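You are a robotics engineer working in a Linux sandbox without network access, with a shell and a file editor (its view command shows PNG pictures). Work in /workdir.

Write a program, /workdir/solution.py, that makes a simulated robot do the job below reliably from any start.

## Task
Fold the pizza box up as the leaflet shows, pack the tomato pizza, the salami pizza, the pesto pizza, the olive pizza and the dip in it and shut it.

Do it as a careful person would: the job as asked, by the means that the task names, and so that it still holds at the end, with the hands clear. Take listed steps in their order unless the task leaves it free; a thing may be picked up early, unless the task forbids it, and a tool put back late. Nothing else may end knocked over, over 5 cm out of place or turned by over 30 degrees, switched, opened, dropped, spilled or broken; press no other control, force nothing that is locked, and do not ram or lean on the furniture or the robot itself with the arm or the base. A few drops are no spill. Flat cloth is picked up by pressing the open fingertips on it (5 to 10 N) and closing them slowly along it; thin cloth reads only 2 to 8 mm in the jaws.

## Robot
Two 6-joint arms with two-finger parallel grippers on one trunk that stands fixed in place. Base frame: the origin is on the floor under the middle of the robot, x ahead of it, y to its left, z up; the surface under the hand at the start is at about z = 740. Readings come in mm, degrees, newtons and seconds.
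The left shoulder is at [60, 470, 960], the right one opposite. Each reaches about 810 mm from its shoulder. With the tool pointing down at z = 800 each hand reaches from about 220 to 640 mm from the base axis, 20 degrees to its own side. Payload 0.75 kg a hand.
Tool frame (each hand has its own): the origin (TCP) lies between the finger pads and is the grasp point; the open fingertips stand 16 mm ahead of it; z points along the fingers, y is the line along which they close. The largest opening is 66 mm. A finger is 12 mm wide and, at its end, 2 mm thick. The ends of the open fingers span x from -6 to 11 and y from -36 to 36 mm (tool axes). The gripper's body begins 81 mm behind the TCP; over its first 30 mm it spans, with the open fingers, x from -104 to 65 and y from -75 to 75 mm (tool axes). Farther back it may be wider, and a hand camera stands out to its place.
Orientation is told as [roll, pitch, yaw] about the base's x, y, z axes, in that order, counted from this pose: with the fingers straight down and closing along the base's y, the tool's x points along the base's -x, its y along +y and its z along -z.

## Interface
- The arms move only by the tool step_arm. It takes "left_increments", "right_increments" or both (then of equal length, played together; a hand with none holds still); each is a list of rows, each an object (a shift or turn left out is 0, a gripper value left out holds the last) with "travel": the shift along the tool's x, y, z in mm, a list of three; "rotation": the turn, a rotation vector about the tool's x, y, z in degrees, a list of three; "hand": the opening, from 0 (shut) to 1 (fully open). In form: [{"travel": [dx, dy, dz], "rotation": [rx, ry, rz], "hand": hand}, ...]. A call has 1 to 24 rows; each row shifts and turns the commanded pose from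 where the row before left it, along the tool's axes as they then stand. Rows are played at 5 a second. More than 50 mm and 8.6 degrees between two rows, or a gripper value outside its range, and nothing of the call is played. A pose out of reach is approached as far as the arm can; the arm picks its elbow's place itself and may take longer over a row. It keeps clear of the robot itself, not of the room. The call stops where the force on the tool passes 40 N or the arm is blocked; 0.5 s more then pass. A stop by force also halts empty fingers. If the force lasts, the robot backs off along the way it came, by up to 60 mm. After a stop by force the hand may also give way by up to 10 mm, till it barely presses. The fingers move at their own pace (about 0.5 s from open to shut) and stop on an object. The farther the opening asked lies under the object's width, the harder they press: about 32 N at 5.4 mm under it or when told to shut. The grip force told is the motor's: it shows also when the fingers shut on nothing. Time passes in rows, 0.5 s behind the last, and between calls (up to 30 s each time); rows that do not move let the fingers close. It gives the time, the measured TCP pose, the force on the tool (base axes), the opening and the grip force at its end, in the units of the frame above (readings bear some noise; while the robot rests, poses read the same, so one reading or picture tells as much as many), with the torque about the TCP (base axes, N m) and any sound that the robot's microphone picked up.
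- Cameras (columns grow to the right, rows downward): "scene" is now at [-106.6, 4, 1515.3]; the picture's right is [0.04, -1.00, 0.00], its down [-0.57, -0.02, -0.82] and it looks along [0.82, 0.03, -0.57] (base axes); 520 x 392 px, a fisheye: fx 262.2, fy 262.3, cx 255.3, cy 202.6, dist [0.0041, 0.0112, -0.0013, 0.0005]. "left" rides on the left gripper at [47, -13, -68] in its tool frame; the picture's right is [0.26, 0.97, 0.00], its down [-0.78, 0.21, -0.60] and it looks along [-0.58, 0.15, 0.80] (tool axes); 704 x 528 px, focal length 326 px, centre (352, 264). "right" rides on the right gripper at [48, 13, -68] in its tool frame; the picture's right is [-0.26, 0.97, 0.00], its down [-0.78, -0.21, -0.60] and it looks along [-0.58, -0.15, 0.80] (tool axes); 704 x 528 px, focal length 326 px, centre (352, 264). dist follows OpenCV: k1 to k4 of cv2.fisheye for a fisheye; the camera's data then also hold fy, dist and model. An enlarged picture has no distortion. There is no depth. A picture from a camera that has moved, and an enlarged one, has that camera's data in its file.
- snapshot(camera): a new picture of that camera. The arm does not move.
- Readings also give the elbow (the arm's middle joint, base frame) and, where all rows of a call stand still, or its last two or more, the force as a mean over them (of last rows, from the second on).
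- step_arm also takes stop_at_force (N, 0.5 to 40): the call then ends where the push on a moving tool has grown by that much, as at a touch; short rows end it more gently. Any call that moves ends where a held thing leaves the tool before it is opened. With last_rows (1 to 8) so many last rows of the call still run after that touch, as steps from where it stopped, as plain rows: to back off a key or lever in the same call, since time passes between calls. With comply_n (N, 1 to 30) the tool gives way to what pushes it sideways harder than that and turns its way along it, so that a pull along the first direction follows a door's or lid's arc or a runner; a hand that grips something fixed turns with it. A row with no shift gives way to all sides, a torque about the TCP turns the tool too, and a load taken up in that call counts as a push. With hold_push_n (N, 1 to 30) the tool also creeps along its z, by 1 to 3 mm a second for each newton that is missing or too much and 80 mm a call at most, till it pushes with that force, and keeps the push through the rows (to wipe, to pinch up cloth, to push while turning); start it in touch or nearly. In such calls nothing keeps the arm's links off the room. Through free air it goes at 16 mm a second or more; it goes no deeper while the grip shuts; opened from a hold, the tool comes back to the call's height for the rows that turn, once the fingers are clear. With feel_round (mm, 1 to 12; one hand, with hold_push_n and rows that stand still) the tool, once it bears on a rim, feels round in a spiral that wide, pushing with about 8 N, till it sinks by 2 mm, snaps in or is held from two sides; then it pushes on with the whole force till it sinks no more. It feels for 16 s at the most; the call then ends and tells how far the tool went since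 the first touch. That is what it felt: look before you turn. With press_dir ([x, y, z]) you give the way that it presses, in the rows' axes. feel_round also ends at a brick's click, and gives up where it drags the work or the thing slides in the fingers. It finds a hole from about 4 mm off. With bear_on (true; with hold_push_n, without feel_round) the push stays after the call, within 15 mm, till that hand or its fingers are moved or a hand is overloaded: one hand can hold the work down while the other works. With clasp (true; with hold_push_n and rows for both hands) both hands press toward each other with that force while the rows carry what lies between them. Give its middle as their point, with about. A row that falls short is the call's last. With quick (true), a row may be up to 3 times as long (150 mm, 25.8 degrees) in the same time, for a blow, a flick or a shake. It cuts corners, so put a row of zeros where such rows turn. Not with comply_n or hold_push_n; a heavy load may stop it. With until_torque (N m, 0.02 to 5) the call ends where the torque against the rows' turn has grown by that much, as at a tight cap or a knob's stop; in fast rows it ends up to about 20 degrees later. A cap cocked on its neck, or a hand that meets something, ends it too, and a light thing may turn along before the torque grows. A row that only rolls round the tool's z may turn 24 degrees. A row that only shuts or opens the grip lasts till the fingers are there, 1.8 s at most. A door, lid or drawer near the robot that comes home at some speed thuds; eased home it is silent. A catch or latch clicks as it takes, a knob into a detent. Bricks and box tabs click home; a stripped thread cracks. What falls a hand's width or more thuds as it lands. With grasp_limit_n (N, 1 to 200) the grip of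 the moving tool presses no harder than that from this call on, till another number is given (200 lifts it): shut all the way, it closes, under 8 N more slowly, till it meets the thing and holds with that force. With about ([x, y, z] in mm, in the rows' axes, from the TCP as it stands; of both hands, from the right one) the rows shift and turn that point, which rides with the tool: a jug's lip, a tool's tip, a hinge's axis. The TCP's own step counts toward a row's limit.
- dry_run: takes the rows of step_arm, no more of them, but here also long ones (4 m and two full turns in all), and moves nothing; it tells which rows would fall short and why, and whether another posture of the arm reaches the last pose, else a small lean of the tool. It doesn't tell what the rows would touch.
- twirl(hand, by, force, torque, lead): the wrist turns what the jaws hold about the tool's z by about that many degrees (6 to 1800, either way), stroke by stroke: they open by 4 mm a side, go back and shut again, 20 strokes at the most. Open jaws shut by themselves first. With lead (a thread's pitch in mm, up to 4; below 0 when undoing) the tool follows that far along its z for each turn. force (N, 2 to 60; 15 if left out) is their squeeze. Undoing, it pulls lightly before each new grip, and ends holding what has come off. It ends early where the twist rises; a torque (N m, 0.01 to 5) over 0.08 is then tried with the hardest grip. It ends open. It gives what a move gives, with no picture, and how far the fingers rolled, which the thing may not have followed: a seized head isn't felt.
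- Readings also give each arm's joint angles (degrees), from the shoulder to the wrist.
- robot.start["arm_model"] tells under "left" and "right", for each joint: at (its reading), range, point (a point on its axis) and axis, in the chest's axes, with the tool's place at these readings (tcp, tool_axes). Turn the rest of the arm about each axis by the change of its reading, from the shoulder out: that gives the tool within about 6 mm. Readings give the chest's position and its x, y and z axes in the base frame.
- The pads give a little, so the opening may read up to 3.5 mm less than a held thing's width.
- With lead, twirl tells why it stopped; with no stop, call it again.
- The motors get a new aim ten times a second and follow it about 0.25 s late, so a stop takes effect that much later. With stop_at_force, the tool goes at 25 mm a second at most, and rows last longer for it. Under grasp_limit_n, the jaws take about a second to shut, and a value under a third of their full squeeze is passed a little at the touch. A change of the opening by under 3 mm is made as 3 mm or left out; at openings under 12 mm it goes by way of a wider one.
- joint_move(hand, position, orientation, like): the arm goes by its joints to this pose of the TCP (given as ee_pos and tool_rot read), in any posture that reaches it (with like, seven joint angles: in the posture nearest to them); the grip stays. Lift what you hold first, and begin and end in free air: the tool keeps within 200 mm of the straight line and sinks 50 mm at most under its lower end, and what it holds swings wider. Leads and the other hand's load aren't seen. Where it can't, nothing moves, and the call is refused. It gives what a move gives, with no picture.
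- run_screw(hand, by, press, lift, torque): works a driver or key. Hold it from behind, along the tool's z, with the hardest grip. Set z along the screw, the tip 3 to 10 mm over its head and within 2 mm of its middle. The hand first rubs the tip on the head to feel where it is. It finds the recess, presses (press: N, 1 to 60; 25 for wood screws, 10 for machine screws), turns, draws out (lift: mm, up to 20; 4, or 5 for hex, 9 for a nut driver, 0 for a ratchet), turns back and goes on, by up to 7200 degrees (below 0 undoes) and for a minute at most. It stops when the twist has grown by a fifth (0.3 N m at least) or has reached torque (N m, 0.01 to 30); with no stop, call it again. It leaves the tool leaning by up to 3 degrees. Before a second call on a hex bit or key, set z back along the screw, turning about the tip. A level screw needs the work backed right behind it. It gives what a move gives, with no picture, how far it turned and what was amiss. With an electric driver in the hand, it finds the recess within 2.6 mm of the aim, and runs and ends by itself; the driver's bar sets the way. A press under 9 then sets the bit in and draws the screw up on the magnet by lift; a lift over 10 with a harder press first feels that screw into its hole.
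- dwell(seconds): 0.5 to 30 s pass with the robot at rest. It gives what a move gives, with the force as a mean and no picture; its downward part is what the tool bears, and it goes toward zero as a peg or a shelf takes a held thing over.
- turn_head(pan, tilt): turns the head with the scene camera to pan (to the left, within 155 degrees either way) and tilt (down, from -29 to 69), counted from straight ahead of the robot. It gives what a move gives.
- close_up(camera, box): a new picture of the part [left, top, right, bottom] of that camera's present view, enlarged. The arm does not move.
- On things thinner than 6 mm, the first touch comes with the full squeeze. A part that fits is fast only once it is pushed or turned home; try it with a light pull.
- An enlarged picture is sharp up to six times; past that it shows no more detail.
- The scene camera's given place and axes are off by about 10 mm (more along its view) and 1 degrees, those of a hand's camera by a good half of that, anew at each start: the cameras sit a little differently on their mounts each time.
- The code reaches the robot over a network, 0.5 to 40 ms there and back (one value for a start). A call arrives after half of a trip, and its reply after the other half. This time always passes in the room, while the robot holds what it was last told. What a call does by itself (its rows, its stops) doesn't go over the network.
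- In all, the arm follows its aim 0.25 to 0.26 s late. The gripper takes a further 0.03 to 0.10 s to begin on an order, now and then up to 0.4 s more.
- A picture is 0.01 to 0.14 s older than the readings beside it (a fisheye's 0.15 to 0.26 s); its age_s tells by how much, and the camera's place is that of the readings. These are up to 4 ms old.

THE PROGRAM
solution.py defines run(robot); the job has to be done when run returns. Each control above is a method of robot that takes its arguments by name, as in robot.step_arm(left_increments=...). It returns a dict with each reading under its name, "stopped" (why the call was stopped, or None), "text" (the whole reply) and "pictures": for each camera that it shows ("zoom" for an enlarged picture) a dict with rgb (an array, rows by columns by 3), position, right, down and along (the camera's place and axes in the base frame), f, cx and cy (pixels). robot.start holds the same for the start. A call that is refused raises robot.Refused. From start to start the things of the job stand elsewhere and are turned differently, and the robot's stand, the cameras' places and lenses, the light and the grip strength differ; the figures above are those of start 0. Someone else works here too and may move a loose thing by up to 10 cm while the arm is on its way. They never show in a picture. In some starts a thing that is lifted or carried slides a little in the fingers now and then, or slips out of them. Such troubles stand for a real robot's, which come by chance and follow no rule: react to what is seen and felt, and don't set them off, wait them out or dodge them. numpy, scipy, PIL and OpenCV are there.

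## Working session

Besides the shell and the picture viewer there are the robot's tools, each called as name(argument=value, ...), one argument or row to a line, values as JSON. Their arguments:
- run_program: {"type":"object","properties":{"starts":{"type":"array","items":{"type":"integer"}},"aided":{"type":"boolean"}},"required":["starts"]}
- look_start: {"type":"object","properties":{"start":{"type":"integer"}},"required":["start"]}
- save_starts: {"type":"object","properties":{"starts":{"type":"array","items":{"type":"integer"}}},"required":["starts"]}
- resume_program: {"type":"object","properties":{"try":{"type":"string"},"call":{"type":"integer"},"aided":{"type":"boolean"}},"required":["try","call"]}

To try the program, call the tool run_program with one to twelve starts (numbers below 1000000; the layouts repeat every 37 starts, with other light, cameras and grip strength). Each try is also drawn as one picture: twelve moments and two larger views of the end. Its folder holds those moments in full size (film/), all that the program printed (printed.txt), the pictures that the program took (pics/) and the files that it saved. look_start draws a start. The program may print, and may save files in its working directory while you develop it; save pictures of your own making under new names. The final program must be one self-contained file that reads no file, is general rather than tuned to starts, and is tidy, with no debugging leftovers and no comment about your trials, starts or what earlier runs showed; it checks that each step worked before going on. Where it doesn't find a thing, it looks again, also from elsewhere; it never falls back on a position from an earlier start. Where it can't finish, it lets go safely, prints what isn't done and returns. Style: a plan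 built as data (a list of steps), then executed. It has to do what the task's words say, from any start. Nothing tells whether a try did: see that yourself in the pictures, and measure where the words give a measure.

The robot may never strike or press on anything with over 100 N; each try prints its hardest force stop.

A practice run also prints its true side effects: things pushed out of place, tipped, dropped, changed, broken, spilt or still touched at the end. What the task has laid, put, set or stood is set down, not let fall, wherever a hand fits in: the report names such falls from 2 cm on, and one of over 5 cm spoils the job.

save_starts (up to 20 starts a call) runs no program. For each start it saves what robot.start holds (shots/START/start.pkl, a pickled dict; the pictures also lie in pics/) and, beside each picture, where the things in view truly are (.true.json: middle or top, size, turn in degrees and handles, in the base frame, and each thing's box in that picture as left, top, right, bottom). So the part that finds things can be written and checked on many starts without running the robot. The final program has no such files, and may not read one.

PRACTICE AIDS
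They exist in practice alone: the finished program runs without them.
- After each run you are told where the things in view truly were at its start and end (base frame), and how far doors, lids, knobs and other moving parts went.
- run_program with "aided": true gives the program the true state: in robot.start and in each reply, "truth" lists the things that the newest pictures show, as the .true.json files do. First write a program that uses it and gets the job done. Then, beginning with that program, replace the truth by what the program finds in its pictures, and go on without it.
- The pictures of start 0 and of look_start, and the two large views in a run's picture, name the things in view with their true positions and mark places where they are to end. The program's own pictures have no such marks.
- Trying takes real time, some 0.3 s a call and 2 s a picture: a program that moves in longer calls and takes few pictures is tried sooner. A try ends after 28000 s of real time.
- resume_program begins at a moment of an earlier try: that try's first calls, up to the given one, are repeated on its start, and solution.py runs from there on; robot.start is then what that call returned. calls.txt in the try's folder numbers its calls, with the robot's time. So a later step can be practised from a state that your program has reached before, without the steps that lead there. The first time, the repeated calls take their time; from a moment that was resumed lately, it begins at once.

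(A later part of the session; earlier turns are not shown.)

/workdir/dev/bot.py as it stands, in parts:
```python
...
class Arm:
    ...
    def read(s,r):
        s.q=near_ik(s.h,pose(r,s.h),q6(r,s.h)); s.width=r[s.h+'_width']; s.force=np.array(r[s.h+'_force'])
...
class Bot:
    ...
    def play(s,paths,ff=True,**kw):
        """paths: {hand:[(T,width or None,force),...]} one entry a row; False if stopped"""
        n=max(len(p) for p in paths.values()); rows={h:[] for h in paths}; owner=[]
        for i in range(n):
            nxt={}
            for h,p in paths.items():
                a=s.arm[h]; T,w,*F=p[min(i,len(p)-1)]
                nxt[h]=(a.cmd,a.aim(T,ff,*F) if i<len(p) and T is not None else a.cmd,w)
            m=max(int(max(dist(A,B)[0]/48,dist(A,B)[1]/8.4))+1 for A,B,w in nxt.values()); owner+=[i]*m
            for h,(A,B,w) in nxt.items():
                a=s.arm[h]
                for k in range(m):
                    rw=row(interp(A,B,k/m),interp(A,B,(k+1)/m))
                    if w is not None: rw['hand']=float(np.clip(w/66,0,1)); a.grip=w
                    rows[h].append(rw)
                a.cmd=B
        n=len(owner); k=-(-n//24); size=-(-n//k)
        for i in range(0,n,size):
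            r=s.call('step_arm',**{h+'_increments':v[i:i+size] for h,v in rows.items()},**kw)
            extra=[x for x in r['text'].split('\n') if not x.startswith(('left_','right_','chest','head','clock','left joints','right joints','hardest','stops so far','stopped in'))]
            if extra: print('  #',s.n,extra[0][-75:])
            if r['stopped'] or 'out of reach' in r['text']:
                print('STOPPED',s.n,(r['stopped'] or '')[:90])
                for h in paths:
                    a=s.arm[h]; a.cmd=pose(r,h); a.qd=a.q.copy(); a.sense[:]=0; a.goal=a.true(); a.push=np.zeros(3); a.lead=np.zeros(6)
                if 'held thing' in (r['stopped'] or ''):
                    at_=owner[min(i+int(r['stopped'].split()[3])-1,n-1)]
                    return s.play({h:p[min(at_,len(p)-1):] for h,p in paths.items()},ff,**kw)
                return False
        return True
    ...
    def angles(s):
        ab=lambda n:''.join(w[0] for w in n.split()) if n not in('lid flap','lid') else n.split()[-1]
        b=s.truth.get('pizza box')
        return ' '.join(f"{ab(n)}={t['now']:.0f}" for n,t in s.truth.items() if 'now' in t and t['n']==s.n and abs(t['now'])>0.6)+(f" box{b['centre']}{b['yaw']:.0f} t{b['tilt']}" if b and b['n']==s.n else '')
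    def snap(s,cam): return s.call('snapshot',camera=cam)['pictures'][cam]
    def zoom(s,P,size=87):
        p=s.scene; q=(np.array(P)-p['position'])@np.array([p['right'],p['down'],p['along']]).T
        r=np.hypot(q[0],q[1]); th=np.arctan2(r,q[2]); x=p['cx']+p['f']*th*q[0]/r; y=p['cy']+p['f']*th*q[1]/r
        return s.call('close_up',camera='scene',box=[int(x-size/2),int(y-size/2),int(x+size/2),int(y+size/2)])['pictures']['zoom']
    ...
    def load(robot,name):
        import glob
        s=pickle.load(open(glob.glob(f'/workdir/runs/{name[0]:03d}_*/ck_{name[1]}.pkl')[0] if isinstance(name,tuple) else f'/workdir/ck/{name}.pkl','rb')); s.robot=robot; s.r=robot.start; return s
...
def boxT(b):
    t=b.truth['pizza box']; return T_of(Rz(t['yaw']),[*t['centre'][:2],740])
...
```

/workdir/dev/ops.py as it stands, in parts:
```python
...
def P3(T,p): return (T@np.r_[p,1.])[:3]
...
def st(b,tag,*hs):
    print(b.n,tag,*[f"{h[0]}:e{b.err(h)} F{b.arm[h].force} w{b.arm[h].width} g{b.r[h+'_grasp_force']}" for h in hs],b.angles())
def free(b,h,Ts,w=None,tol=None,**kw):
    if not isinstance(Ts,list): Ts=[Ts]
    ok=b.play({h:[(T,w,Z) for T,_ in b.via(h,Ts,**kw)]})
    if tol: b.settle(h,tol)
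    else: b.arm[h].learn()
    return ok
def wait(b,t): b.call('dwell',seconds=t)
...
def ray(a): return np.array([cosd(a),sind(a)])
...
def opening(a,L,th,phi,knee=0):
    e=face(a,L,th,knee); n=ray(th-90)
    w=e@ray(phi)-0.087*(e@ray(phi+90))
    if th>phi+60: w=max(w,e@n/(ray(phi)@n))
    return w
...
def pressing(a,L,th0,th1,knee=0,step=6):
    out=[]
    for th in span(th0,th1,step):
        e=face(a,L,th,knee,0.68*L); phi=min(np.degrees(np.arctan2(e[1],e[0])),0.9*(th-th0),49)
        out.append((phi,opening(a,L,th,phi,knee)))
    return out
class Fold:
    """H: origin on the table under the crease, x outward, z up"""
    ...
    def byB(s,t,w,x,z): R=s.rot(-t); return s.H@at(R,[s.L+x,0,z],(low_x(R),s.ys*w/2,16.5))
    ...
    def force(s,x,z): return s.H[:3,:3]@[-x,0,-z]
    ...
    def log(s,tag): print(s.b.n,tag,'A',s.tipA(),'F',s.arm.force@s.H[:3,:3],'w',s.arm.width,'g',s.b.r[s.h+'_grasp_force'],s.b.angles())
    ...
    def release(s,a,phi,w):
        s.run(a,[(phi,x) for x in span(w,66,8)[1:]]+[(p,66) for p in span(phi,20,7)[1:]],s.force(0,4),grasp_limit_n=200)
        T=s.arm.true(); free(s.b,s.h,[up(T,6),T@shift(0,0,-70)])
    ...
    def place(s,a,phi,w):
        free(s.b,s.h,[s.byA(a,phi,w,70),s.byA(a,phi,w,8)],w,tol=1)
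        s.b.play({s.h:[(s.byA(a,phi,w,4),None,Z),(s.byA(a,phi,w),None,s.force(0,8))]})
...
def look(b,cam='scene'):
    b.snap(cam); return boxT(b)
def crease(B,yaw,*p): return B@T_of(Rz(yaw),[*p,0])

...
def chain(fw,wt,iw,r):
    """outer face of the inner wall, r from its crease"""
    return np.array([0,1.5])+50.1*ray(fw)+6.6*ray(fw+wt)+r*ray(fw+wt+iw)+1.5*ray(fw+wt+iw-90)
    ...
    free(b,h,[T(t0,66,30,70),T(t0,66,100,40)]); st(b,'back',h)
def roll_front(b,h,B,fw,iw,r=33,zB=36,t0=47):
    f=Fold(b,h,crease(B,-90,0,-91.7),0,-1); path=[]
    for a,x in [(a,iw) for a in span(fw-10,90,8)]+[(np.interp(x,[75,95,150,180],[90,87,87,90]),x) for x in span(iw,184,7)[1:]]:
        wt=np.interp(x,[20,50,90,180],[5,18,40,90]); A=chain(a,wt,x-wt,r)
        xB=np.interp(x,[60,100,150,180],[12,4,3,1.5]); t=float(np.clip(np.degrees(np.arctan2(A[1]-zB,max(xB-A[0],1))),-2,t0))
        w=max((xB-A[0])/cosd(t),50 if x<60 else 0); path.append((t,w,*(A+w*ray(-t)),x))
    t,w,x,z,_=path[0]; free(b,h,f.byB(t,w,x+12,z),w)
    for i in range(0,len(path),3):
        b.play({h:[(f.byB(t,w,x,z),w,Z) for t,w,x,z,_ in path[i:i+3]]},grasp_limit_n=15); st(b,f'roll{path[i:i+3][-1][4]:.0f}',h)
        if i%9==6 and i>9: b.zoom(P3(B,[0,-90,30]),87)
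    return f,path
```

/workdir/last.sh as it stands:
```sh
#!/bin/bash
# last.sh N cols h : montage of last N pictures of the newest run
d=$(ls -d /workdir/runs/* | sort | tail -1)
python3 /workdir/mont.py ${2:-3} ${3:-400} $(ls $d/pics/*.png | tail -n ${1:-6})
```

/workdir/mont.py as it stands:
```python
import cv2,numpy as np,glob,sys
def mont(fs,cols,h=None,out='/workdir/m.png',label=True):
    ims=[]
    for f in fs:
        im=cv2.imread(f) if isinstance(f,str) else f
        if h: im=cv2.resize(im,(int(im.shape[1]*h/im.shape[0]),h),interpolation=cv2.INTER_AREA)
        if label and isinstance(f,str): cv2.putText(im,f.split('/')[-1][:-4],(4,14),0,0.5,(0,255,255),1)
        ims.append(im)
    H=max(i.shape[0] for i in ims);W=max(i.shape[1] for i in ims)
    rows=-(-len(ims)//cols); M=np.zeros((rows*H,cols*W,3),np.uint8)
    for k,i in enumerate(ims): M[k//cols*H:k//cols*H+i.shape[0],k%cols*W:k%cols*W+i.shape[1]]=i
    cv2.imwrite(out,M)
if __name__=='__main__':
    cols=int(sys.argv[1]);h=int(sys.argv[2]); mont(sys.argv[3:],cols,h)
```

resume_program(
  try="runs/043_start0",
  call=270,
  aided=true,
)

```text
start 0: the program ran to its end; ended at 461 s after 17 calls; force stops 0; side effects: supper box is still touched; supper box front is still touched; supper box inner is still touched; picture: runs/045_start0/film.png
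truly, at the start (base frame, mm): pizza box middle [361.0, -110.0, 741.0], turned -4.0 degrees; tomato pizza middle [613.0, 162.0, 759.0], turned -91.0 degrees; pizza box inside top [361.0, -108.0, 743.0], turned -4.0 degrees; salami pizza middle [606.0, 64.0, 759.0], turned -96.0 degrees; pesto pizza middle [599.0, -34.0, 759.0], turned -92.0 degrees; olive pizza middle [592.0, -131.0, 759.0], turned -97.0 degrees; dip middle [586.0, -222.0, 763.0], turned -94.0 degrees; pizza box lid middle [378.0, 118.0, 741.0], turned to 0.0 degrees (shut 90.0, open 0.0); pizza box left lid wing middle [277.0, 129.0, 741.0], turned to 0.0 degrees (shut 90.0, open 0.0); pizza box front wall middle [352.0, -226.0, 741.0], turned to -0.0 degrees (shut 90.0, open 0.0); pizza box left side middle [250.0, -101.0, 741.0], turned to 0.0 degrees (shut 90.0, open 0.0); pizza box back wall middle [370.0, 7.0, 741.0], turned to -0.0 degrees (shut 90.0, open 0.0); pizza box left front ear middle [241.0, -218.0, 741.0], turned to -0.0 degrees (shut 90.0, open 0.0); pizza box wall top middle [350.0, -254.0, 741.0], turned to -0.0 degrees (shut 90.0, open 0.0); pizza box left back ear middle [259.0, 15.0, 741.0], turned to 0.0 degrees (shut 90.0, open 0.0); pizza box lid flap middle [387.0, 225.0, 741.0], turned to 0.0 degrees (shut 90.0, open 0.0)
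truly, at the end (base frame, mm): pizza box middle [328.0, -2.0, 741.0], turned -1.0 degrees; tomato pizza middle [613.0, 162.0, 759.0], turned -91.0 degrees; pizza box inside top [328.0, -1.0, 743.0], turned -1.0 degrees; salami pizza middle [606.0, 64.0, 759.0], turned -96.0 degrees; pesto pizza middle [599.0, -34.0, 759.0], turned -92.0 degrees; olive pizza middle [592.0, -131.0, 759.0], turned -97.0 degrees; dip middle [586.0, -222.0, 763.0], turned -94.0 degrees; pizza box wall top middle [327.0, -93.0, 795.0], turned to 27.7 degrees (shut 90.0, open 0.0); pizza box inner wall middle [328.0, -75.0, 779.0], turned to 110.5 degrees (shut 90.0, open 0.0); pizza box front wall middle [327.0, -94.0, 767.0], turned to 89.2 degrees (shut 90.0, open 0.0); pizza box right front ear middle [387.0, -92.0, 769.0], turned to 89.5 degrees (shut 90.0, open 0.0); pizza box back wall middle [329.0, 114.0, 742.0], turned to 0.1 degrees (shut 90.0, open 0.0); pizza box left front ear middle [268.0, -90.0, 769.0], turned to 89.5 degrees (shut 90.0, open 0.0); pizza box left back ear middle [268.0, 88.0, 769.0], turned to 85.7 degrees (shut 90.0, open 0.0); pizza box right side middle [417.0, -3.0, 767.0], turned to 84.4 degrees (shut 90.0, open 0.0); pizza box left side middle [239.0, -2.0, 767.0], turned to 84.3 degrees (shut 90.0, open 0.0)
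truly, parts that move: pizza box lid turns from 90 (shut) to 0 (open) degrees: 0 at the start, 0 to 0 on the way, 0 at the end; pizza box left lid wing turns from 90 (shut) to 0 (open) degrees: 0 at the start, 0 to 0 on the way, 0 at the end; pizza box front wall turns from 90 (shut) to 0 (open) degrees: -0 at the start, -0 to 91.6 on the way, 89.2 at the end; pizza box left side turns from 90 (shut) to 0 (open) degrees: 0 at the start, 0 to 84.3 on the way, 84.3 at the end; pizza box back wall turns from 90 (shut) to 0 (open) degrees: -0 at the start, -0 to 0.1 on the way, 0.1 at the end; pizza box left front ear turns from 90 (shut) to 0 (open) degrees: -0 at the start, -0 to 96.1 on the way, 89.5 at the end; pizza box wall top turns from 90 (shut) to 0 (open) degrees: -0 at the start, -0 to 34.9 on the way, 27.7 at the end; pizza box left back ear turns from 90 (shut) to 0 (open) degrees: 0 at the start, 0 to 85.7 on the way, 85.7 at the end
272 roll22 r:e[ 1.2 -2.2 -1.5] F[ 0.4 -0.6 -3.1] w49.9 g0.1 fw=53 ls=81 wt=5 lbe=86 iw=17 rfe=84 rs=85 rbe=86 box[328.0, -3.0, 741.0]-1 t0
273 roll22 r:e[ 2.2 -1.7 -0.4] F[-2.6 -2.1  2.4] w49.9 g0.1 fw=74 ls=81 wt=6 lbe=86 iw=18 rfe=87 rs=84 rbe=86 box[328.0, -3.0, 741.0]-1 t0
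274 roll29 r:e[ 2.2 -0.9  0.1] F[-1.7 -4.   2.1] w50.1 g0.1 fw=90 ls=81 wt=8 lbe=86 iw=21 rfe=90 rs=84 rbe=86 box[328.0, -3.0, 741.0]-1 t0
275 roll49 r:e[2.2 0.2 1.8] F[-2.8 -3.8  3.7] w56.2 g0.6 fw=91 ls=81 wt=14 lbe=86 iw=32 rfe=91 rs=84 rbe=86 box[328.0, -3.0, 741.0]-1 t0
276 roll69 r:e[2.7 0.6 3.7] F[-1.7 -3.1  0.5] w55.2 g0.0 fw=92 ls=80 wt=23 lbe=86 iw=40 rfe=103 rs=84 rbe=86 box[328.0, -3.0, 741.0]-1 t0
277 roll90 r:e[3.  2.4 4.4] F[-2.5 -2.8  4.7] w47.5 g1.1 fw=91 ls=80 wt=34 lbe=86 iw=45 rfe=100 rs=84 rbe=86 box[328.0, -3.0, 741.0]-1 t0
279 roll110 r:e[2.9 2.2 5.9] F[-3.4 -4.   7. ] w41.3 g0.1 fw=91 lfe=95 wt=35 lbe=86 iw=61 rfe=99 rs=84 rbe=86 box[328.0, -3.0, 741.0]-1 t0
280 roll130 r:e[3.  3.  9.3] F[-6.6 -9.  11.9] w33.7 g1.0 fw=91 lfe=93 wt=26 lbe=86 iw=87 rfe=94 rs=83 rbe=86 box[328.0, -3.0, 741.0]-1 t0
281 roll150 r:e[ 3.4  5.  15.5] F[-5.9 -4.4 19.1] w30.9 g12.5 fw=91 lfe=92 wt=24 lbe=86 iw=98 rfe=93 rs=83 rbe=86 box[328.0, -2.0, 741.0]-1 t0
283 roll170 r:e[ 4.   8.2 18. ] F[-5.4 -1.4 20. ] w28.2 g15.3 fw=91 lfe=92 wt=26 lbe=86 iw=105 rfe=92 rs=84 rbe=86 box[328.0, -2.0, 741.0]-1 t0
284 roll184 r:e[ 3.8  9.3 18.2] F[-3.7  1.   6.4] w25.4 g13.3 fw=89 lfe=90 wt=28 lbe=86 iw=110 rfe=90 rs=84 rbe=86 box[328.0, -2.0, 741.0]-1 t0
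```

```bash
cd /workdir; python3 - <<'E'
s=open('dev/ops.py').read()
s=s[:s.index("def roll_front(")]
s+='''def roll_front(b,h,B,fw,iw,zB=36,t0=47):
    f=Fold(b,h,crease(B,-90,0,-91.7),0,-1)
    def pose(a,wt,iw,r,xB,F):
        A=chain(a,wt,iw,r); t=float(np.clip(np.degrees(np.arctan2(A[1]-zB,max(xB-A[0],1))),-2,t0)); w=max((xB-A[0])/cosd(t),0)
        return f.byB(t,w,*(A+w*ray(-t))),w,f.force(*(-F*ray(a+wt+iw+90)))
    keys=[(fw-14,5,iw,36,112,0),(70,5,iw,36,72,0),(90,5,iw,36,25,0),(90,18,32,36,12,0),(91,38,48,36,8,0),(85,15,25,36,14,0),(85,15,25,12,16,0),(88,38,42,12,5,6),(88,65,42,12,4,12),(88,92,42,13,3,14),(88,92,55,20,3,10),(89,92,72,28,2.5,7),(90,92,92,32,1.5,5)]
    T,w,_=pose(*keys[0]); free(b,h,T,w)
    for k0,k1 in zip(keys,keys[1:]):
        k0,k1=np.array(k0),np.array(k1); n=int(max(abs(k1-k0)[:3].sum()/7,abs(k1-k0)[3]/5))+1
        b.play({h:[pose(*(k0+(k1-k0)*(i+1)/n)) for i in range(n)]},grasp_limit_n=15); st(b,f'roll{k1}',h)
    return f
'''
open('dev/ops.py','w').write(s)
E
```

```text
(no output)
```

resume_program(
  try="runs/043_start0",
  call=270,
  aided=true,
)

```text
start 0: the program ran to its end; ended at 468 s after 17 calls; force stops 0; side effects: supper box is still touched; supper box front is still touched; supper box inner is still touched; picture: runs/046_start0/film.png
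truly, at the start (base frame, mm): pizza box middle [361.0, -110.0, 741.0], turned -4.0 degrees; tomato pizza middle [613.0, 162.0, 759.0], turned -91.0 degrees; pizza box inside top [361.0, -108.0, 743.0], turned -4.0 degrees; salami pizza middle [606.0, 64.0, 759.0], turned -96.0 degrees; pesto pizza middle [599.0, -34.0, 759.0], turned -92.0 degrees; olive pizza middle [592.0, -131.0, 759.0], turned -97.0 degrees; dip middle [586.0, -222.0, 763.0], turned -94.0 degrees; pizza box lid middle [378.0, 118.0, 741.0], turned to 0.0 degrees (shut 90.0, open 0.0); pizza box left lid wing middle [277.0, 129.0, 741.0], turned to 0.0 degrees (shut 90.0, open 0.0); pizza box front wall middle [352.0, -226.0, 741.0], turned to -0.0 degrees (shut 90.0, open 0.0); pizza box left side middle [250.0, -101.0, 741.0], turned to 0.0 degrees (shut 90.0, open 0.0); pizza box back wall middle [370.0, 7.0, 741.0], turned to -0.0 degrees (shut 90.0, open 0.0); pizza box left front ear middle [241.0, -218.0, 741.0], turned to -0.0 degrees (shut 90.0, open 0.0); pizza box wall top middle [350.0, -254.0, 741.0], turned to -0.0 degrees (shut 90.0, open 0.0); pizza box left back ear middle [259.0, 15.0, 741.0], turned to 0.0 degrees (shut 90.0, open 0.0); pizza box lid flap middle [387.0, 225.0, 741.0], turned to 0.0 degrees (shut 90.0, open 0.0)
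truly, at the end (base frame, mm): pizza box middle [329.0, -5.0, 741.0], turned 0.0 degrees; tomato pizza middle [613.0, 162.0, 759.0], turned -91.0 degrees; pizza box inside top [329.0, -3.0, 743.0], turned 0.0 degrees; salami pizza middle [606.0, 64.0, 759.0], turned -96.0 degrees; pesto pizza middle [599.0, -34.0, 759.0], turned -92.0 degrees; olive pizza middle [592.0, -131.0, 759.0], turned -97.0 degrees; pizza box wall top middle [328.0, -93.0, 793.0], turned to 56.2 degrees (shut 90.0, open 0.0); pizza box inner wall middle [328.0, -89.0, 771.0], turned to 119.6 degrees (shut 90.0, open 0.0); pizza box front wall middle [328.0, -96.0, 767.0], turned to 90.4 degrees (shut 90.0, open 0.0); pizza box right front ear middle [386.0, -94.0, 768.0], turned to 89.9 degrees (shut 90.0, open 0.0); pizza box back wall middle [330.0, 112.0, 741.0], turned to 0.0 degrees (shut 90.0, open 0.0); pizza box left front ear middle [270.0, -93.0, 768.0], turned to 89.9 degrees (shut 90.0, open 0.0); pizza box left back ear middle [270.0, 86.0, 768.0], turned to 85.7 degrees (shut 90.0, open 0.0); pizza box right side middle [416.0, -6.0, 767.0], turned to 87.7 degrees (shut 90.0, open 0.0); pizza box left side middle [241.0, -4.0, 767.0], turned to 87.7 degrees (shut 90.0, open 0.0); pizza box lid middle [331.0, 223.0, 741.0], turned to -0.0 degrees (shut 90.0, open 0.0)
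truly, parts that move: pizza box lid turns from 90 (shut) to 0 (open) degrees: 0 at the start, 0 to 0 on the way, -0 at the end; pizza box left lid wing turns from 90 (shut) to 0 (open) degrees: 0 at the start, 0 to 0 on the way, 0 at the end; pizza box front wall turns from 90 (shut) to 0 (open) degrees: -0 at the start, -0 to 91.9 on the way, 90.4 at the end; pizza box left side turns from 90 (shut) to 0 (open) degrees: 0 at the start, 0 to 87.7 on the way, 87.7 at the end; pizza box back wall turns from 90 (shut) to 0 (open) degrees: -0 at the start, -0 to 0.1 on the way, 0 at the end; pizza box left front ear turns from 90 (shut) to 0 (open) degrees: -0 at the start, -0 to 89.9 on the way, 89.9 at the end; pizza box wall top turns from 90 (shut) to 0 (open) degrees: -0 at the start, -0 to 56.4 on the way, 56.2 at the end; pizza box left back ear turns from 90 (shut) to 0 (open) degrees: 0 at the start, 0 to 85.7 on the way, 85.7 at the end
272 roll[70  5 22 36 72  0] r:e[-0.5 -1.  -0.9] F[-1.6 -2.4  1.2] w65.8 g0.1 fw=70 ls=81 wt=5 lbe=86 iw=17 rfe=86 rs=84 rbe=86 box[328.0, -3.0, 741.0]-1 t0
273 roll[90  5 22 36 25  0] r:e[ 0.3 -0.8 -0.9] F[-2.7 -2.7  1.7] w59.1 g0.1 fw=90 ls=81 wt=7 lbe=86 iw=20 rfe=90 rs=84 rbe=86 box[328.0, -3.0, 741.0]-1 t0
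274 roll[90 18 32 36 12  0] r:e[ 0.1 -1.2 -0.3] F[-2.3 -5.7  3.1] w59.1 g0.1 fw=91 ls=80 wt=15 lbe=86 iw=32 rfe=97 rs=84 rbe=86 box[328.0, -3.0, 741.0]-1 t0
275 roll[91 38 48 36  8  0] r:e[ 0.8 -0.1  2.5] F[-3.3 -5.2  3.4] w56.0 g0.0 fw=92 ls=80 wt=40 lbe=86 iw=40 rfe=107 rs=84 rbe=86 box[328.0, -3.0, 741.0]-1 t0
276 roll[85 15 25 36 14  0] r:e[-0.2 -0.9 -1.1] F[ 1.8  1.7 -2.5] w44.5 g0.0 fw=82 ls=80 wt=22 lbe=86 iw=23 rfe=88 rs=84 rbe=86 box[328.0, -3.0, 741.0]-1 t0
277 roll[85 15 25 12 16  0] r:e[0.9 1.4 2.8] F[0.5 0.3 4.6] w27.2 g1.4 fw=80 ls=80 wt=26 lbe=86 iw=26 rfe=88 rs=84 rbe=86 box[328.0, -3.0, 741.0]-1 t0
278 roll[88 38 42 12  5  6] r:e[0.9 1.7 1.6] F[-0.9 -1.2 11.5] w28.3 g5.4 fw=87 ls=80 wt=38 lbe=86 iw=36 rfe=89 rs=84 rbe=86 box[328.0, -3.0, 741.0]-1 t0
STOPPED 279 stopped in row 4 (right hand): the held thing left the tool; the commanded pose is now the
280 roll[88 65 42 12  4 12] r:e[ 1.1 -1.7  3.2] F[-0.1  4.7 11.7] w25.0 g6.8 fw=85 ls=82 wt=48 lbe=86 iw=54 rfe=89 rs=84 rbe=86 box[328.0, -3.0, 741.0]-1 t0
281 roll[88 92 42 13  3 14] r:e[ 1.3 -3.5  9.5] F[-4.   3.1 18.9] w22.4 g6.3 fw=84 ls=83 wt=47 lbe=86 iw=63 rfe=89 rs=84 rbe=86 box[328.0, -3.0, 741.0]-1 t0
282 roll[88 92 55 20  3 10] r:e[ 1.6 -4.2  8. ] F[-3.1  2.1 13. ] w21.1 g2.1 fw=88 ls=86 wt=49 lbe=86 iw=97 rfe=89 rs=86 rbe=86 box[328.0, -3.0, 741.0]-1 t0
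283 roll[89.  92.  72.  28.   2.5  7. ] r:e[ 2.4 -2.4 11.1] F[-0.5  4.2 11.6] w19.0 g3.2 fw=89 ls=86 wt=53 lbe=86 iw=105 rfe=89 rs=86 rbe=86 box[328.0, -3.0, 741.0]-1 t0
284 roll[90.  92.  92.  32.   1.5  5. ] r:e[ 2.7  0.1 13.4] F[-1.6  3.4  8.9] w12.3 g12.4 fw=90 ls=87 wt=56 lbe=86 iw=113 rfe=90 rs=87 rbe=86 box[329.0, -5.0, 741.0]-1 t0
```

```bash
cd /workdir; ls runs/046_start0/ck_*; cat > solution.py <<'E'
import sys
sys.path.insert(0,'/workdir/dev')
from ops import *
def run(robot):
    b=Bot.load(robot,(46,285)); h='right'
    B=boxT(b); f=Fold(b,h,crease(B,-90,0,-91.7),0,-1)
    for g,F,z in ((12,10,27),(20,10,24),(20,15,21),(30,18,18)):
        b.play({h:[(f.byB(0,9.6,1.5,z),0,f.force(0,F))]*3},grasp_limit_n=g); st(b,'down',h); print(b.r['text'][:0],b.r.get('sound'))
    b.play({h:[(f.byB(0,9.6,1.5,24),30,Z)]*3},grasp_limit_n=200); st(b,'open',h)
    free(b,h,f.byB(0,9.6,1.5,100))
    look(b); print(b.angles()); b.zoom(P3(B,[0,-80,30]),87); b.snap('right'); b.snap('left')
E
```

```text
runs/046_start0/ck_285.pkl
runs/046_start0/ck_287.pkl
```

resume_program(
  try="runs/046_start0",
  call=285,
  aided=true,
)

```text
start 0: the program ran to its end; ended at 475 s after 10 calls; force stops 1, the hardest at 44 N; side effects: none; picture: runs/047_start0/film.png
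truly, at the start (base frame, mm): pizza box middle [361.0, -110.0, 741.0], turned -4.0 degrees; tomato pizza middle [613.0, 162.0, 759.0], turned -91.0 degrees; pizza box inside top [361.0, -108.0, 743.0], turned -4.0 degrees; salami pizza middle [606.0, 64.0, 759.0], turned -96.0 degrees; pesto pizza middle [599.0, -34.0, 759.0], turned -92.0 degrees; olive pizza middle [592.0, -131.0, 759.0], turned -97.0 degrees; dip middle [586.0, -222.0, 763.0], turned -94.0 degrees; pizza box lid middle [378.0, 118.0, 741.0], turned to 0.0 degrees (shut 90.0, open 0.0); pizza box left lid wing middle [277.0, 129.0, 741.0], turned to 0.0 degrees (shut 90.0, open 0.0); pizza box front wall middle [352.0, -226.0, 741.0], turned to -0.0 degrees (shut 90.0, open 0.0); pizza box left side middle [250.0, -101.0, 741.0], turned to 0.0 degrees (shut 90.0, open 0.0); pizza box back wall middle [370.0, 7.0, 741.0], turned to -0.0 degrees (shut 90.0, open 0.0); pizza box left front ear middle [241.0, -218.0, 741.0], turned to -0.0 degrees (shut 90.0, open 0.0); pizza box wall top middle [350.0, -254.0, 741.0], turned to -0.0 degrees (shut 90.0, open 0.0); pizza box left back ear middle [259.0, 15.0, 741.0], turned to 0.0 degrees (shut 90.0, open 0.0); pizza box lid flap middle [387.0, 225.0, 741.0], turned to 0.0 degrees (shut 90.0, open 0.0)
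truly, at the end (base frame, mm): pizza box middle [329.0, -5.0, 742.0], turned 0.0 degrees; tomato pizza middle [613.0, 162.0, 759.0], turned -91.0 degrees; pizza box inside top [329.0, -4.0, 743.0], turned 0.0 degrees; salami pizza middle [606.0, 64.0, 759.0], turned -96.0 degrees; pesto pizza middle [599.0, -34.0, 759.0], turned -92.0 degrees; olive pizza middle [592.0, -131.0, 759.0], turned -97.0 degrees; dip middle [586.0, -222.0, 763.0], turned -94.0 degrees; pizza box back wall middle [330.0, 111.0, 742.0], turned to -0.0 degrees (shut 90.0, open 0.0); pizza box right back ear middle [389.0, 84.0, 768.0], turned to 85.8 degrees (shut 90.0, open 0.0); pizza box inner wall middle [328.0, -107.0, 799.0], turned to 68.4 degrees (shut 90.0, open 0.0); pizza box left back ear middle [267.0, 86.0, 770.0], turned to 85.7 degrees (shut 90.0, open 0.0); pizza box wall top middle [328.0, -128.0, 784.0], turned to 32.7 degrees (shut 90.0, open 0.0); pizza box right side middle [417.0, -6.0, 767.0], turned to 87.8 degrees (shut 90.0, open 0.0); pizza box front wall middle [328.0, -112.0, 761.0], turned to 51.7 degrees (shut 90.0, open 0.0); pizza box left side middle [239.0, -5.0, 766.0], turned to 81.8 degrees (shut 90.0, open 0.0); pizza box right front ear middle [387.0, -96.0, 768.0], turned to 85.6 degrees (shut 90.0, open 0.0)
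truly, parts that move: pizza box lid turns from 90 (shut) to 0 (open) degrees: 0 at the start, 0 to 0 on the way, 0 at the end; pizza box left lid wing turns from 90 (shut) to 0 (open) degrees: 0 at the start, 0 to 0 on the way, 0 at the end; pizza box front wall turns from 90 (shut) to 0 (open) degrees: -0 at the start, -0 to 91.9 on the way, 51.7 at the end; pizza box left side turns from 90 (shut) to 0 (open) degrees: 0 at the start, 0 to 87.9 on the way, 81.8 at the end; pizza box back wall turns from 90 (shut) to 0 (open) degrees: -0 at the start, -0 to 0.1 on the way, -0 at the end; pizza box left front ear turns from 90 (shut) to 0 (open) degrees: -0 at the start, -0 to -0 on the way, -0 at the end; pizza box wall top turns from 90 (shut) to 0 (open) degrees: -0 at the start, -0 to 60.6 on the way, 32.7 at the end; pizza box left back ear turns from 90 (shut) to 0 (open) degrees: 0 at the start, 0 to 85.7 on the way, 85.7 at the end
286 down r:e[ 2.4 -0.2  4.9] F[4.6 6.5 4.3] w8.7 g10.3 fw=90 ls=88 wt=58 lbe=86 iw=120 rfe=90 rs=88 rbe=86 box[329.0, -5.0, 741.0]0 t0
 None
287 down r:e[ 2.6 -0.5  7.6] F[ 0.5  2.4 19.2] w8.2 g17.9 fw=90 ls=88 wt=59 lbe=86 iw=120 rfe=90 rs=88 rbe=86 box[329.0, -5.0, 742.0]0 t0
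 None
288 down r:e[ 2.5 -0.1 10. ] F[ 0.9  1.  27.1] w8.2 g17.8 fw=90 ls=88 wt=60 lbe=86 iw=119 rfe=90 rs=88 rbe=86 box[329.0, -5.0, 741.0]0 t0
 None
STOPPED 289 stopped in row 3 (right hand): the force on the tool passed its limit at 44 N (the reading
289 down r:e[0. 0. 0.] F[-1.1 -1.2  6.5] w8.1 g31.9 fw=90 ls=88 wt=61 lbe=86 iw=119 rfe=90 rs=88 rbe=86 box[329.0, -5.0, 741.0]0 t0
 None
290 open r:e[ 3.3  6.5 10.8] F[-3.  -2.2  2.4] w30.0 g0.2 fw=86 ls=88 wt=46 lbe=86 iw=93 rfe=89 rs=88 rbe=86 box[329.0, -5.0, 741.0]0 t0
fw=52 ls=82 wt=33 lbe=86 iw=68 rfe=86 rs=88 rbe=86 box[329.0, -5.0, 742.0]0 t0
```

```bash
cd /workdir; ./last.sh 3 3 400
```

```text
(no output)
```

View /workdir/m.png

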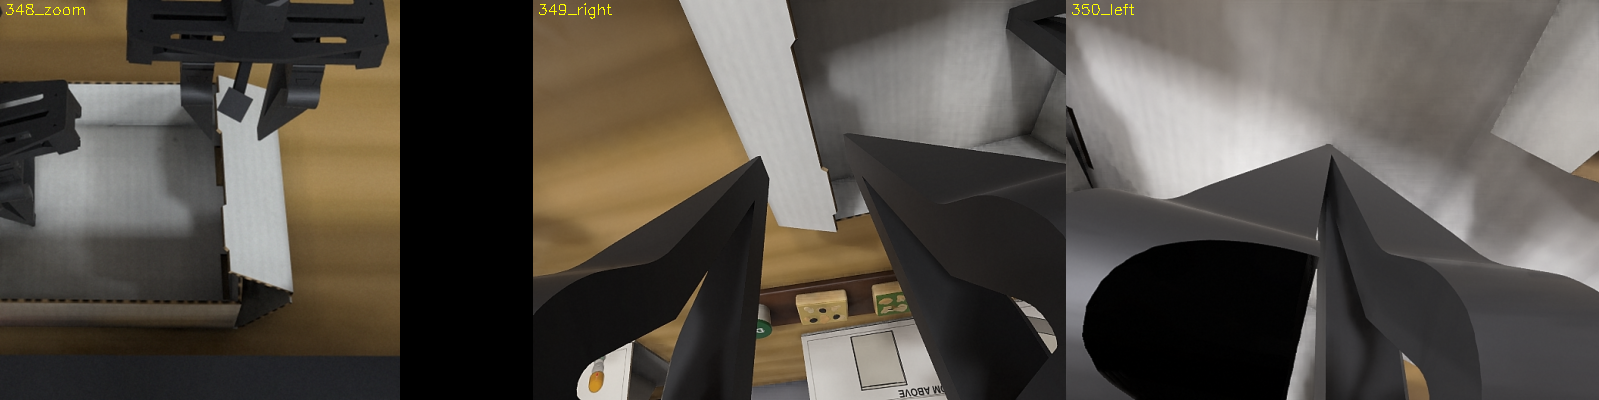

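```bash
cd /workdir; python3 - <<'E'
s=open('dev/ops.py').read()
s=s.replace("(85,15,25,36,14,0),(85,15,25,12,16,0),(88,38,42,12,5,6),(88,65,42,12,4,12),(88,92,42,13,3,14),(88,92,55,20,3,10),(89,92,72,28,2.5,7),(90,92,92,32,1.5,5)]",
"(85,15,22,36,16,0),(85,15,22,10,18,0),(90,38,38,10,14,6),(90,65,38,10,14,12),(90,92,38,10,14,14),(90,95,38,10,14,18),(90,92,50,18,8,8),(90,92,58,24,3,6),(90,88,76,29,2,5),(90,90,92,32,1.5,5)]")
s=s.replace("print('  #',s.n,extra[0][-75:])","print('  #',s.n,extra)")
open('dev/ops.py','w').write(s)
E
cat > solution.py <<'E'
import sys
sys.path.insert(0,'/workdir/dev')
from ops import *
def run(robot):
    b=Bot.load(robot,(43,270)); h='right'
    B=boxT(b)
    f=roll_front(b,h,B,48,22)
    b.play({h:[(f.byB(0,9.6,1.5,22),0,f.force(0,5))]*3},grasp_limit_n=20); st(b,'down',h); print(list(b.r))
    look(b)
    b.play({h:[(f.byB(0,9.6,1.5,24),30,Z)]*3},grasp_limit_n=200); st(b,'open',h)
E
```

```text
(no output)
```

resume_program(
  try="runs/043_start0",
  call=270,
  aided=true,
)

```text
start 0: the program ran to its end; ended at 472 s after 18 calls; force stops 0; side effects: supper box is still touched; supper box inner is still touched; picture: runs/048_start0/film.png
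truly, at the start (base frame, mm): pizza box middle [361.0, -110.0, 741.0], turned -4.0 degrees; tomato pizza middle [613.0, 162.0, 759.0], turned -91.0 degrees; pizza box inside top [361.0, -108.0, 743.0], turned -4.0 degrees; salami pizza middle [606.0, 64.0, 759.0], turned -96.0 degrees; pesto pizza middle [599.0, -34.0, 759.0], turned -92.0 degrees; olive pizza middle [592.0, -131.0, 759.0], turned -97.0 degrees; dip middle [586.0, -222.0, 763.0], turned -94.0 degrees; pizza box lid middle [378.0, 118.0, 741.0], turned to 0.0 degrees (shut 90.0, open 0.0); pizza box left lid wing middle [277.0, 129.0, 741.0], turned to 0.0 degrees (shut 90.0, open 0.0); pizza box front wall middle [352.0, -226.0, 741.0], turned to -0.0 degrees (shut 90.0, open 0.0); pizza box left side middle [250.0, -101.0, 741.0], turned to 0.0 degrees (shut 90.0, open 0.0); pizza box back wall middle [370.0, 7.0, 741.0], turned to -0.0 degrees (shut 90.0, open 0.0); pizza box left front ear middle [241.0, -218.0, 741.0], turned to -0.0 degrees (shut 90.0, open 0.0); pizza box wall top middle [350.0, -254.0, 741.0], turned to -0.0 degrees (shut 90.0, open 0.0); pizza box left back ear middle [259.0, 15.0, 741.0], turned to 0.0 degrees (shut 90.0, open 0.0); pizza box lid flap middle [387.0, 225.0, 741.0], turned to 0.0 degrees (shut 90.0, open 0.0)
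truly, at the end (base frame, mm): pizza box middle [328.0, -3.0, 741.0], turned -1.0 degrees; tomato pizza middle [613.0, 162.0, 759.0], turned -91.0 degrees; pizza box inside top [328.0, -2.0, 743.0], turned -1.0 degrees; salami pizza middle [606.0, 64.0, 759.0], turned -96.0 degrees; pesto pizza middle [599.0, -34.0, 759.0], turned -92.0 degrees; olive pizza middle [592.0, -131.0, 759.0], turned -97.0 degrees; dip middle [586.0, -222.0, 763.0], turned -94.0 degrees; pizza box inner wall middle [327.0, -80.0, 775.0], turned to 111.6 degrees (shut 90.0, open 0.0); pizza box wall top middle [327.0, -94.0, 794.0], turned to 42.5 degrees (shut 90.0, open 0.0); pizza box front wall middle [327.0, -96.0, 767.0], turned to 88.7 degrees (shut 90.0, open 0.0); pizza box right front ear middle [385.0, -93.0, 768.0], turned to 89.5 degrees (shut 90.0, open 0.0); pizza box back wall middle [329.0, 113.0, 741.0], turned to 0.0 degrees (shut 90.0, open 0.0); pizza box left back ear middle [269.0, 87.0, 768.0], turned to 85.7 degrees (shut 90.0, open 0.0); pizza box right side middle [415.0, -4.0, 767.0], turned to 87.6 degrees (shut 90.0, open 0.0); pizza box left side middle [240.0, -3.0, 767.0], turned to 87.5 degrees (shut 90.0, open 0.0); pizza box lid middle [330.0, 225.0, 742.0], turned to -0.0 degrees (shut 90.0, open 0.0)
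truly, parts that move: pizza box lid turns from 90 (shut) to 0 (open) degrees: 0 at the start, 0 to 0 on the way, -0 at the end; pizza box left lid wing turns from 90 (shut) to 0 (open) degrees: 0 at the start, 0 to 0 on the way, 0 at the end; pizza box front wall turns from 90 (shut) to 0 (open) degrees: -0 at the start, -0 to 91.8 on the way, 88.7 at the end; pizza box left side turns from 90 (shut) to 0 (open) degrees: 0 at the start, 0 to 87.5 on the way, 87.5 at the end; pizza box back wall turns from 90 (shut) to 0 (open) degrees: -0 at the start, -0 to 0.1 on the way, 0 at the end; pizza box left front ear turns from 90 (shut) to 0 (open) degrees: -0 at the start, -0 to -0 on the way, -0 at the end; pizza box wall top turns from 90 (shut) to 0 (open) degrees: -0 at the start, -0 to 56.5 on the way, 42.5 at the end; pizza box left back ear turns from 90 (shut) to 0 (open) degrees: 0 at the start, 0 to 85.7 on the way, 85.7 at the end
0, 741.0]-1 t0
275 roll[91 38 48 36  8  0] r:e[ 1.2 -0.6  2.5] F[-3.9 -5.3  3.6] w56.2 g0.0 fw=92 ls=80 wt=40 lbe=86 iw=40 rfe=106 rs=84 rbe=86 box[328.0, -3.0, 741.0]-1 t0
276 roll[85 15 22 36 16  0] r:e[ 0.6 -0.5 -0.9] F[ 1.7  1.7 -2.5] w45.2 g0.0 fw=81 ls=80 wt=22 lbe=86 iw=23 rfe=88 rs=84 rbe=86 box[328.0, -3.0, 741.0]-1 t0
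277 roll[85 15 22 10 18  0] r:e[1.5 1.8 4.8] F[0.6 0.6 5.5] w28.3 g1.9 fw=78 ls=80 wt=26 lbe=86 iw=26 rfe=88 rs=84 rbe=86 box[328.0, -3.0, 741.0]-1 t0
278 roll[90 38 38 10 14  6] r:e[1.2 1.7 3.2] F[0.3 0.4 5. ] w36.7 g2.9 fw=85 ls=80 wt=39 lbe=86 iw=36 rfe=89 rs=84 rbe=86 box[328.0, -3.0, 741.0]-1 t0
279 roll[90 65 38 10 14 12] r:e[ 1. -0.  2.] F[ 1.6  3.8 15.5] w36.1 g7.4 fw=85 ls=81 wt=38 lbe=86 iw=64 rfe=89 rs=84 rbe=86 box[328.0, -3.0, 741.0]-1 t0
280 roll[90 92 38 10 14 14] r:e[ 1.  -0.4  3.6] F[ 0.  10.7 16.1] w34.2 g9.3 fw=88 ls=82 wt=25 lbe=86 iw=97 rfe=89 rs=84 rbe=86 box[328.0, -3.0, 741.0]-1 t0
281 roll[90 95 38 10 14 18] r:e[ 0.2 -1.6  1.8] F[ 2.8 15.2 17. ] w33.5 g11.3 fw=89 ls=83 wt=28 lbe=86 iw=102 rfe=89 rs=84 rbe=86 box[328.0, -3.0, 741.0]-1 t0
282 roll[90 92 50 18  8  8] r:e[ 1.8 -1.6  5.3] F[-4.8  2.2 14.9] w27.6 g2.7 fw=89 ls=84 wt=33 lbe=86 iw=104 rfe=89 rs=84 rbe=86 box[328.0, -3.0, 741.0]-1 t0
283 roll[90 92 58 24  3  6] r:e[ 3.8 -0.3  4.6] F[-5.2 -2.5 19.6] w21.1 g23.7 fw=90 ls=85 wt=37 lbe=86 iw=109 rfe=90 rs=85 rbe=86 box[328.0, -3.0, 741.0]-1 t0
284 roll[90 88 76 29  2  5] r:e[3.6 0.2 3.5] F[1.1 8.2 7.3] w20.4 g7.8 fw=89 ls=86 wt=42 lbe=86 iw=114 rfe=90 rs=86 rbe=86 box[328.0, -3.0, 741.0]-1 t0
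285 roll[90.  90.  92.  32.   1.5  5. ] r:e[3.7 1.1 4.8] F[ 1.9  8.9 -2.3] w11.3 g12.2 fw=90 ls=87 wt=50 lbe=86 iw=123 rfe=90 rs=87 rbe=86 box[328.0, -3.0, 741.0]-1 t0
286 down r:e[ 3.5 -0.6  1.8] F[ 1.8  2.4 -0.8] w8.5 g15.8 fw=91 ls=88 wt=56 lbe=86 iw=122 rfe=90 rs=88 rbe=86 box[328.0, -3.0, 741.0]-1 t0
['stopped', 'text', 'clock', 'left_ee_pos', 'left_tool_rot', 'left_force', 'left_mean force', 'left_wrist_torque', 'left_width', 'left_grasp_force', 'left_joint angles', 'left_elbow', 'right_ee_pos', 'right_tool_rot', 'right_force', 'right_mean force', 'right_wrist_torque', 'right_width', 'right_grasp_force', 'right_joint angles', 'right_elbow', "right joints allow a turn about the tool's z of", 'chest position', 'chest axes', 'head pan, tilt', 'stops so far', 'truth', 'pictures']
288 open r:e[3.5 1.6 2.2] F[-1.1  2.4 -2.6] w30.9 g1.5 fw=89 ls=88 wt=42 lbe=86 iw=112 rfe=90 rs=88 rbe=86 box[328.0, -3.0, 741.0]-1 t0
```

```bash
cd /workdir; cat > solution.py <<'E'
import sys
sys.path.insert(0,'/workdir/dev')
from ops import *
def run(robot):
    b=Bot.load(robot,(38,166)); h='right'
    f=Fold(b,h,crease(boxT(b),180,-86.5,-70),50,1); a=42
    path=pressing(a,50,78,145); f.place(a,0,min(path[0][1]+8,66)); f.run(a,[(p,min(w,66)) for p,w in path],f.force(0,10)); f.log('top')
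    for th in (150,155,160,165,170):
        w=opening(a,50,th,49); f.run(a,[(49,w)],f.force(0,10)); wait(b,2); f.log(f'{th} {w:.1f}')
    f.release(a,49,w); look(b); print(b.angles())
E
```

```text
(no output)
```

resume_program(
  try="runs/038_start0",
  call=166,
  aided=true,
)

```text
start 0: the program ran to its end; ended at 301 s after 18 calls; force stops 2, the hardest at 42 N; side effects: none; picture: runs/049_start0/film.png
truly, at the start (base frame, mm): pizza box middle [361.0, -110.0, 741.0], turned -4.0 degrees; tomato pizza middle [613.0, 162.0, 759.0], turned -91.0 degrees; pizza box inside top [361.0, -108.0, 743.0], turned -4.0 degrees; salami pizza middle [606.0, 64.0, 759.0], turned -96.0 degrees; pesto pizza middle [599.0, -34.0, 759.0], turned -92.0 degrees; olive pizza middle [592.0, -131.0, 759.0], turned -97.0 degrees; dip middle [586.0, -222.0, 763.0], turned -94.0 degrees; pizza box lid middle [378.0, 118.0, 741.0], turned to 0.0 degrees (shut 90.0, open 0.0); pizza box left lid wing middle [277.0, 129.0, 741.0], turned to 0.0 degrees (shut 90.0, open 0.0); pizza box front wall middle [352.0, -226.0, 741.0], turned to -0.0 degrees (shut 90.0, open 0.0); pizza box left side middle [250.0, -101.0, 741.0], turned to 0.0 degrees (shut 90.0, open 0.0); pizza box back wall middle [370.0, 7.0, 741.0], turned to -0.0 degrees (shut 90.0, open 0.0); pizza box left front ear middle [241.0, -218.0, 741.0], turned to -0.0 degrees (shut 90.0, open 0.0); pizza box wall top middle [350.0, -254.0, 741.0], turned to -0.0 degrees (shut 90.0, open 0.0); pizza box left back ear middle [259.0, 15.0, 741.0], turned to 0.0 degrees (shut 90.0, open 0.0); pizza box lid flap middle [387.0, 225.0, 741.0], turned to 0.0 degrees (shut 90.0, open 0.0)
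truly, at the end (base frame, mm): pizza box middle [390.0, -51.0, 742.0], turned 1.0 degrees; tomato pizza middle [613.0, 162.0, 759.0], turned -91.0 degrees; pizza box inside top [390.0, -49.0, 743.0], turned 1.0 degrees; salami pizza middle [606.0, 64.0, 759.0], turned -96.0 degrees; pesto pizza middle [599.0, -34.0, 759.0], turned -92.0 degrees; dip middle [586.0, -222.0, 763.0], turned -94.0 degrees; pizza box left front ear middle [288.0, -163.0, 768.0], turned to -39.6 degrees (shut 90.0, open 0.0); pizza box left side middle [305.0, -52.0, 767.0], turned to 95.1 degrees (shut 90.0, open 0.0); pizza box front wall middle [391.0, -168.0, 742.0], turned to 0.0 degrees (shut 90.0, open 0.0); pizza box wall top middle [391.0, -196.0, 742.0], turned to -0.0 degrees (shut 90.0, open 0.0); pizza box inner wall middle [391.0, -224.0, 742.0], turned to -0.0 degrees (shut 90.0, open 0.0); pizza box right front ear middle [484.0, -167.0, 766.0], turned to -9.9 degrees (shut 90.0, open 0.0); pizza box right side middle [478.0, -50.0, 767.0], turned to 86.8 degrees (shut 90.0, open 0.0); pizza box left back ear middle [286.0, 58.0, 768.0], turned to -39.8 degrees (shut 90.0, open 0.0); pizza box back wall middle [389.0, 66.0, 741.0], turned to -0.0 degrees (shut 90.0, open 0.0); pizza box lid flap middle [386.0, 284.0, 742.0], turned to 0.0 degrees (shut 90.0, open 0.0)
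truly, parts that move: pizza box lid turns from 90 (shut) to 0 (open) degrees: 0 at the start, 0 to 0 on the way, 0 at the end; pizza box left lid wing turns from 90 (shut) to 0 (open) degrees: 0 at the start, 0 to 0.1 on the way, 0.1 at the end; pizza box front wall turns from 90 (shut) to 0 (open) degrees: -0 at the start, -0 to 0.2 on the way, 0 at the end; pizza box left side turns from 90 (shut) to 0 (open) degrees: 0 at the start, 0 to 161.2 on the way, 95.1 at the end; pizza box back wall turns from 90 (shut) to 0 (open) degrees: -0 at the start, -0 to 0.2 on the way, -0 at the end; pizza box left front ear turns from 90 (shut) to 0 (open) degrees: -0 at the start, -74.1 to 0.2 on the way, -39.6 at the end; pizza box wall top turns from 90 (shut) to 0 (open) degrees: -0 at the start, -0 to -0 on the way, -0 at the end; pizza box left back ear turns from 90 (shut) to 0 (open) degrees: 0 at the start, -74.5 to 0.1 on the way, -39.8 at the end
169 top A [-38.3  -0.3   5.8] F [ 4.5  3.5 14.9] w 23.0 g 5.0 ls=140 lfe=-8 lbe=-8 rfe=-10 rs=87 box[386.0, -51.0, 741.0]0 t0
171 150 21.6 A [-38.6  -0.2   5.1] F [ 8.6  5.7 16.8] w 22.1 g 3.4 ls=142 lfe=-17 lbe=-17 rfe=-10 rs=87 box[386.0, -51.0, 741.0]0 t0
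STOPPED 172 stopped in row 2 (right hand): the held thing left the tool; the commanded pose is now the
174 155 18.6 A [-38.8  -0.7   5.7] F [ 8.2  5.6 16.7] w 18.5 g 7.3 ls=148 lfe=-26 lbe=-26 rfe=-10 rs=87 box[387.0, -51.0, 741.0]0 t0
176 160 15.5 A [-39.3  -0.7   5.9] F [ 3.4  1.9 16.9] w 16.0 g 9.0 ls=151 lfe=-38 lbe=-39 rfe=-10 rs=87 box[388.0, -51.0, 741.0]0 t0
STOPPED 177 stopped in row 1 (right hand): the held thing left the tool; the commanded pose is now the
179 165 12.2 A [-36.4  -0.5   7.6] F [ 4.2  2.9 21.1] w 7.2 g 14.5 ls=161 lfe=-71 lbe=-71 rfe=-10 rs=87 box[388.0, -50.0, 741.0]0 t0
181 170 8.5 A [-37.6  -1.3   5.7] F [ 8.   3.7 16.7] w 9.5 g 8.2 ls=161 lfe=-74 lbe=-74 rfe=-10 rs=87 box[389.0, -50.0, 741.0]0 t0
ls=95 lfe=-40 lbe=-40 rfe=-10 rs=87 box[390.0, -51.0, 742.0]1 t0
```

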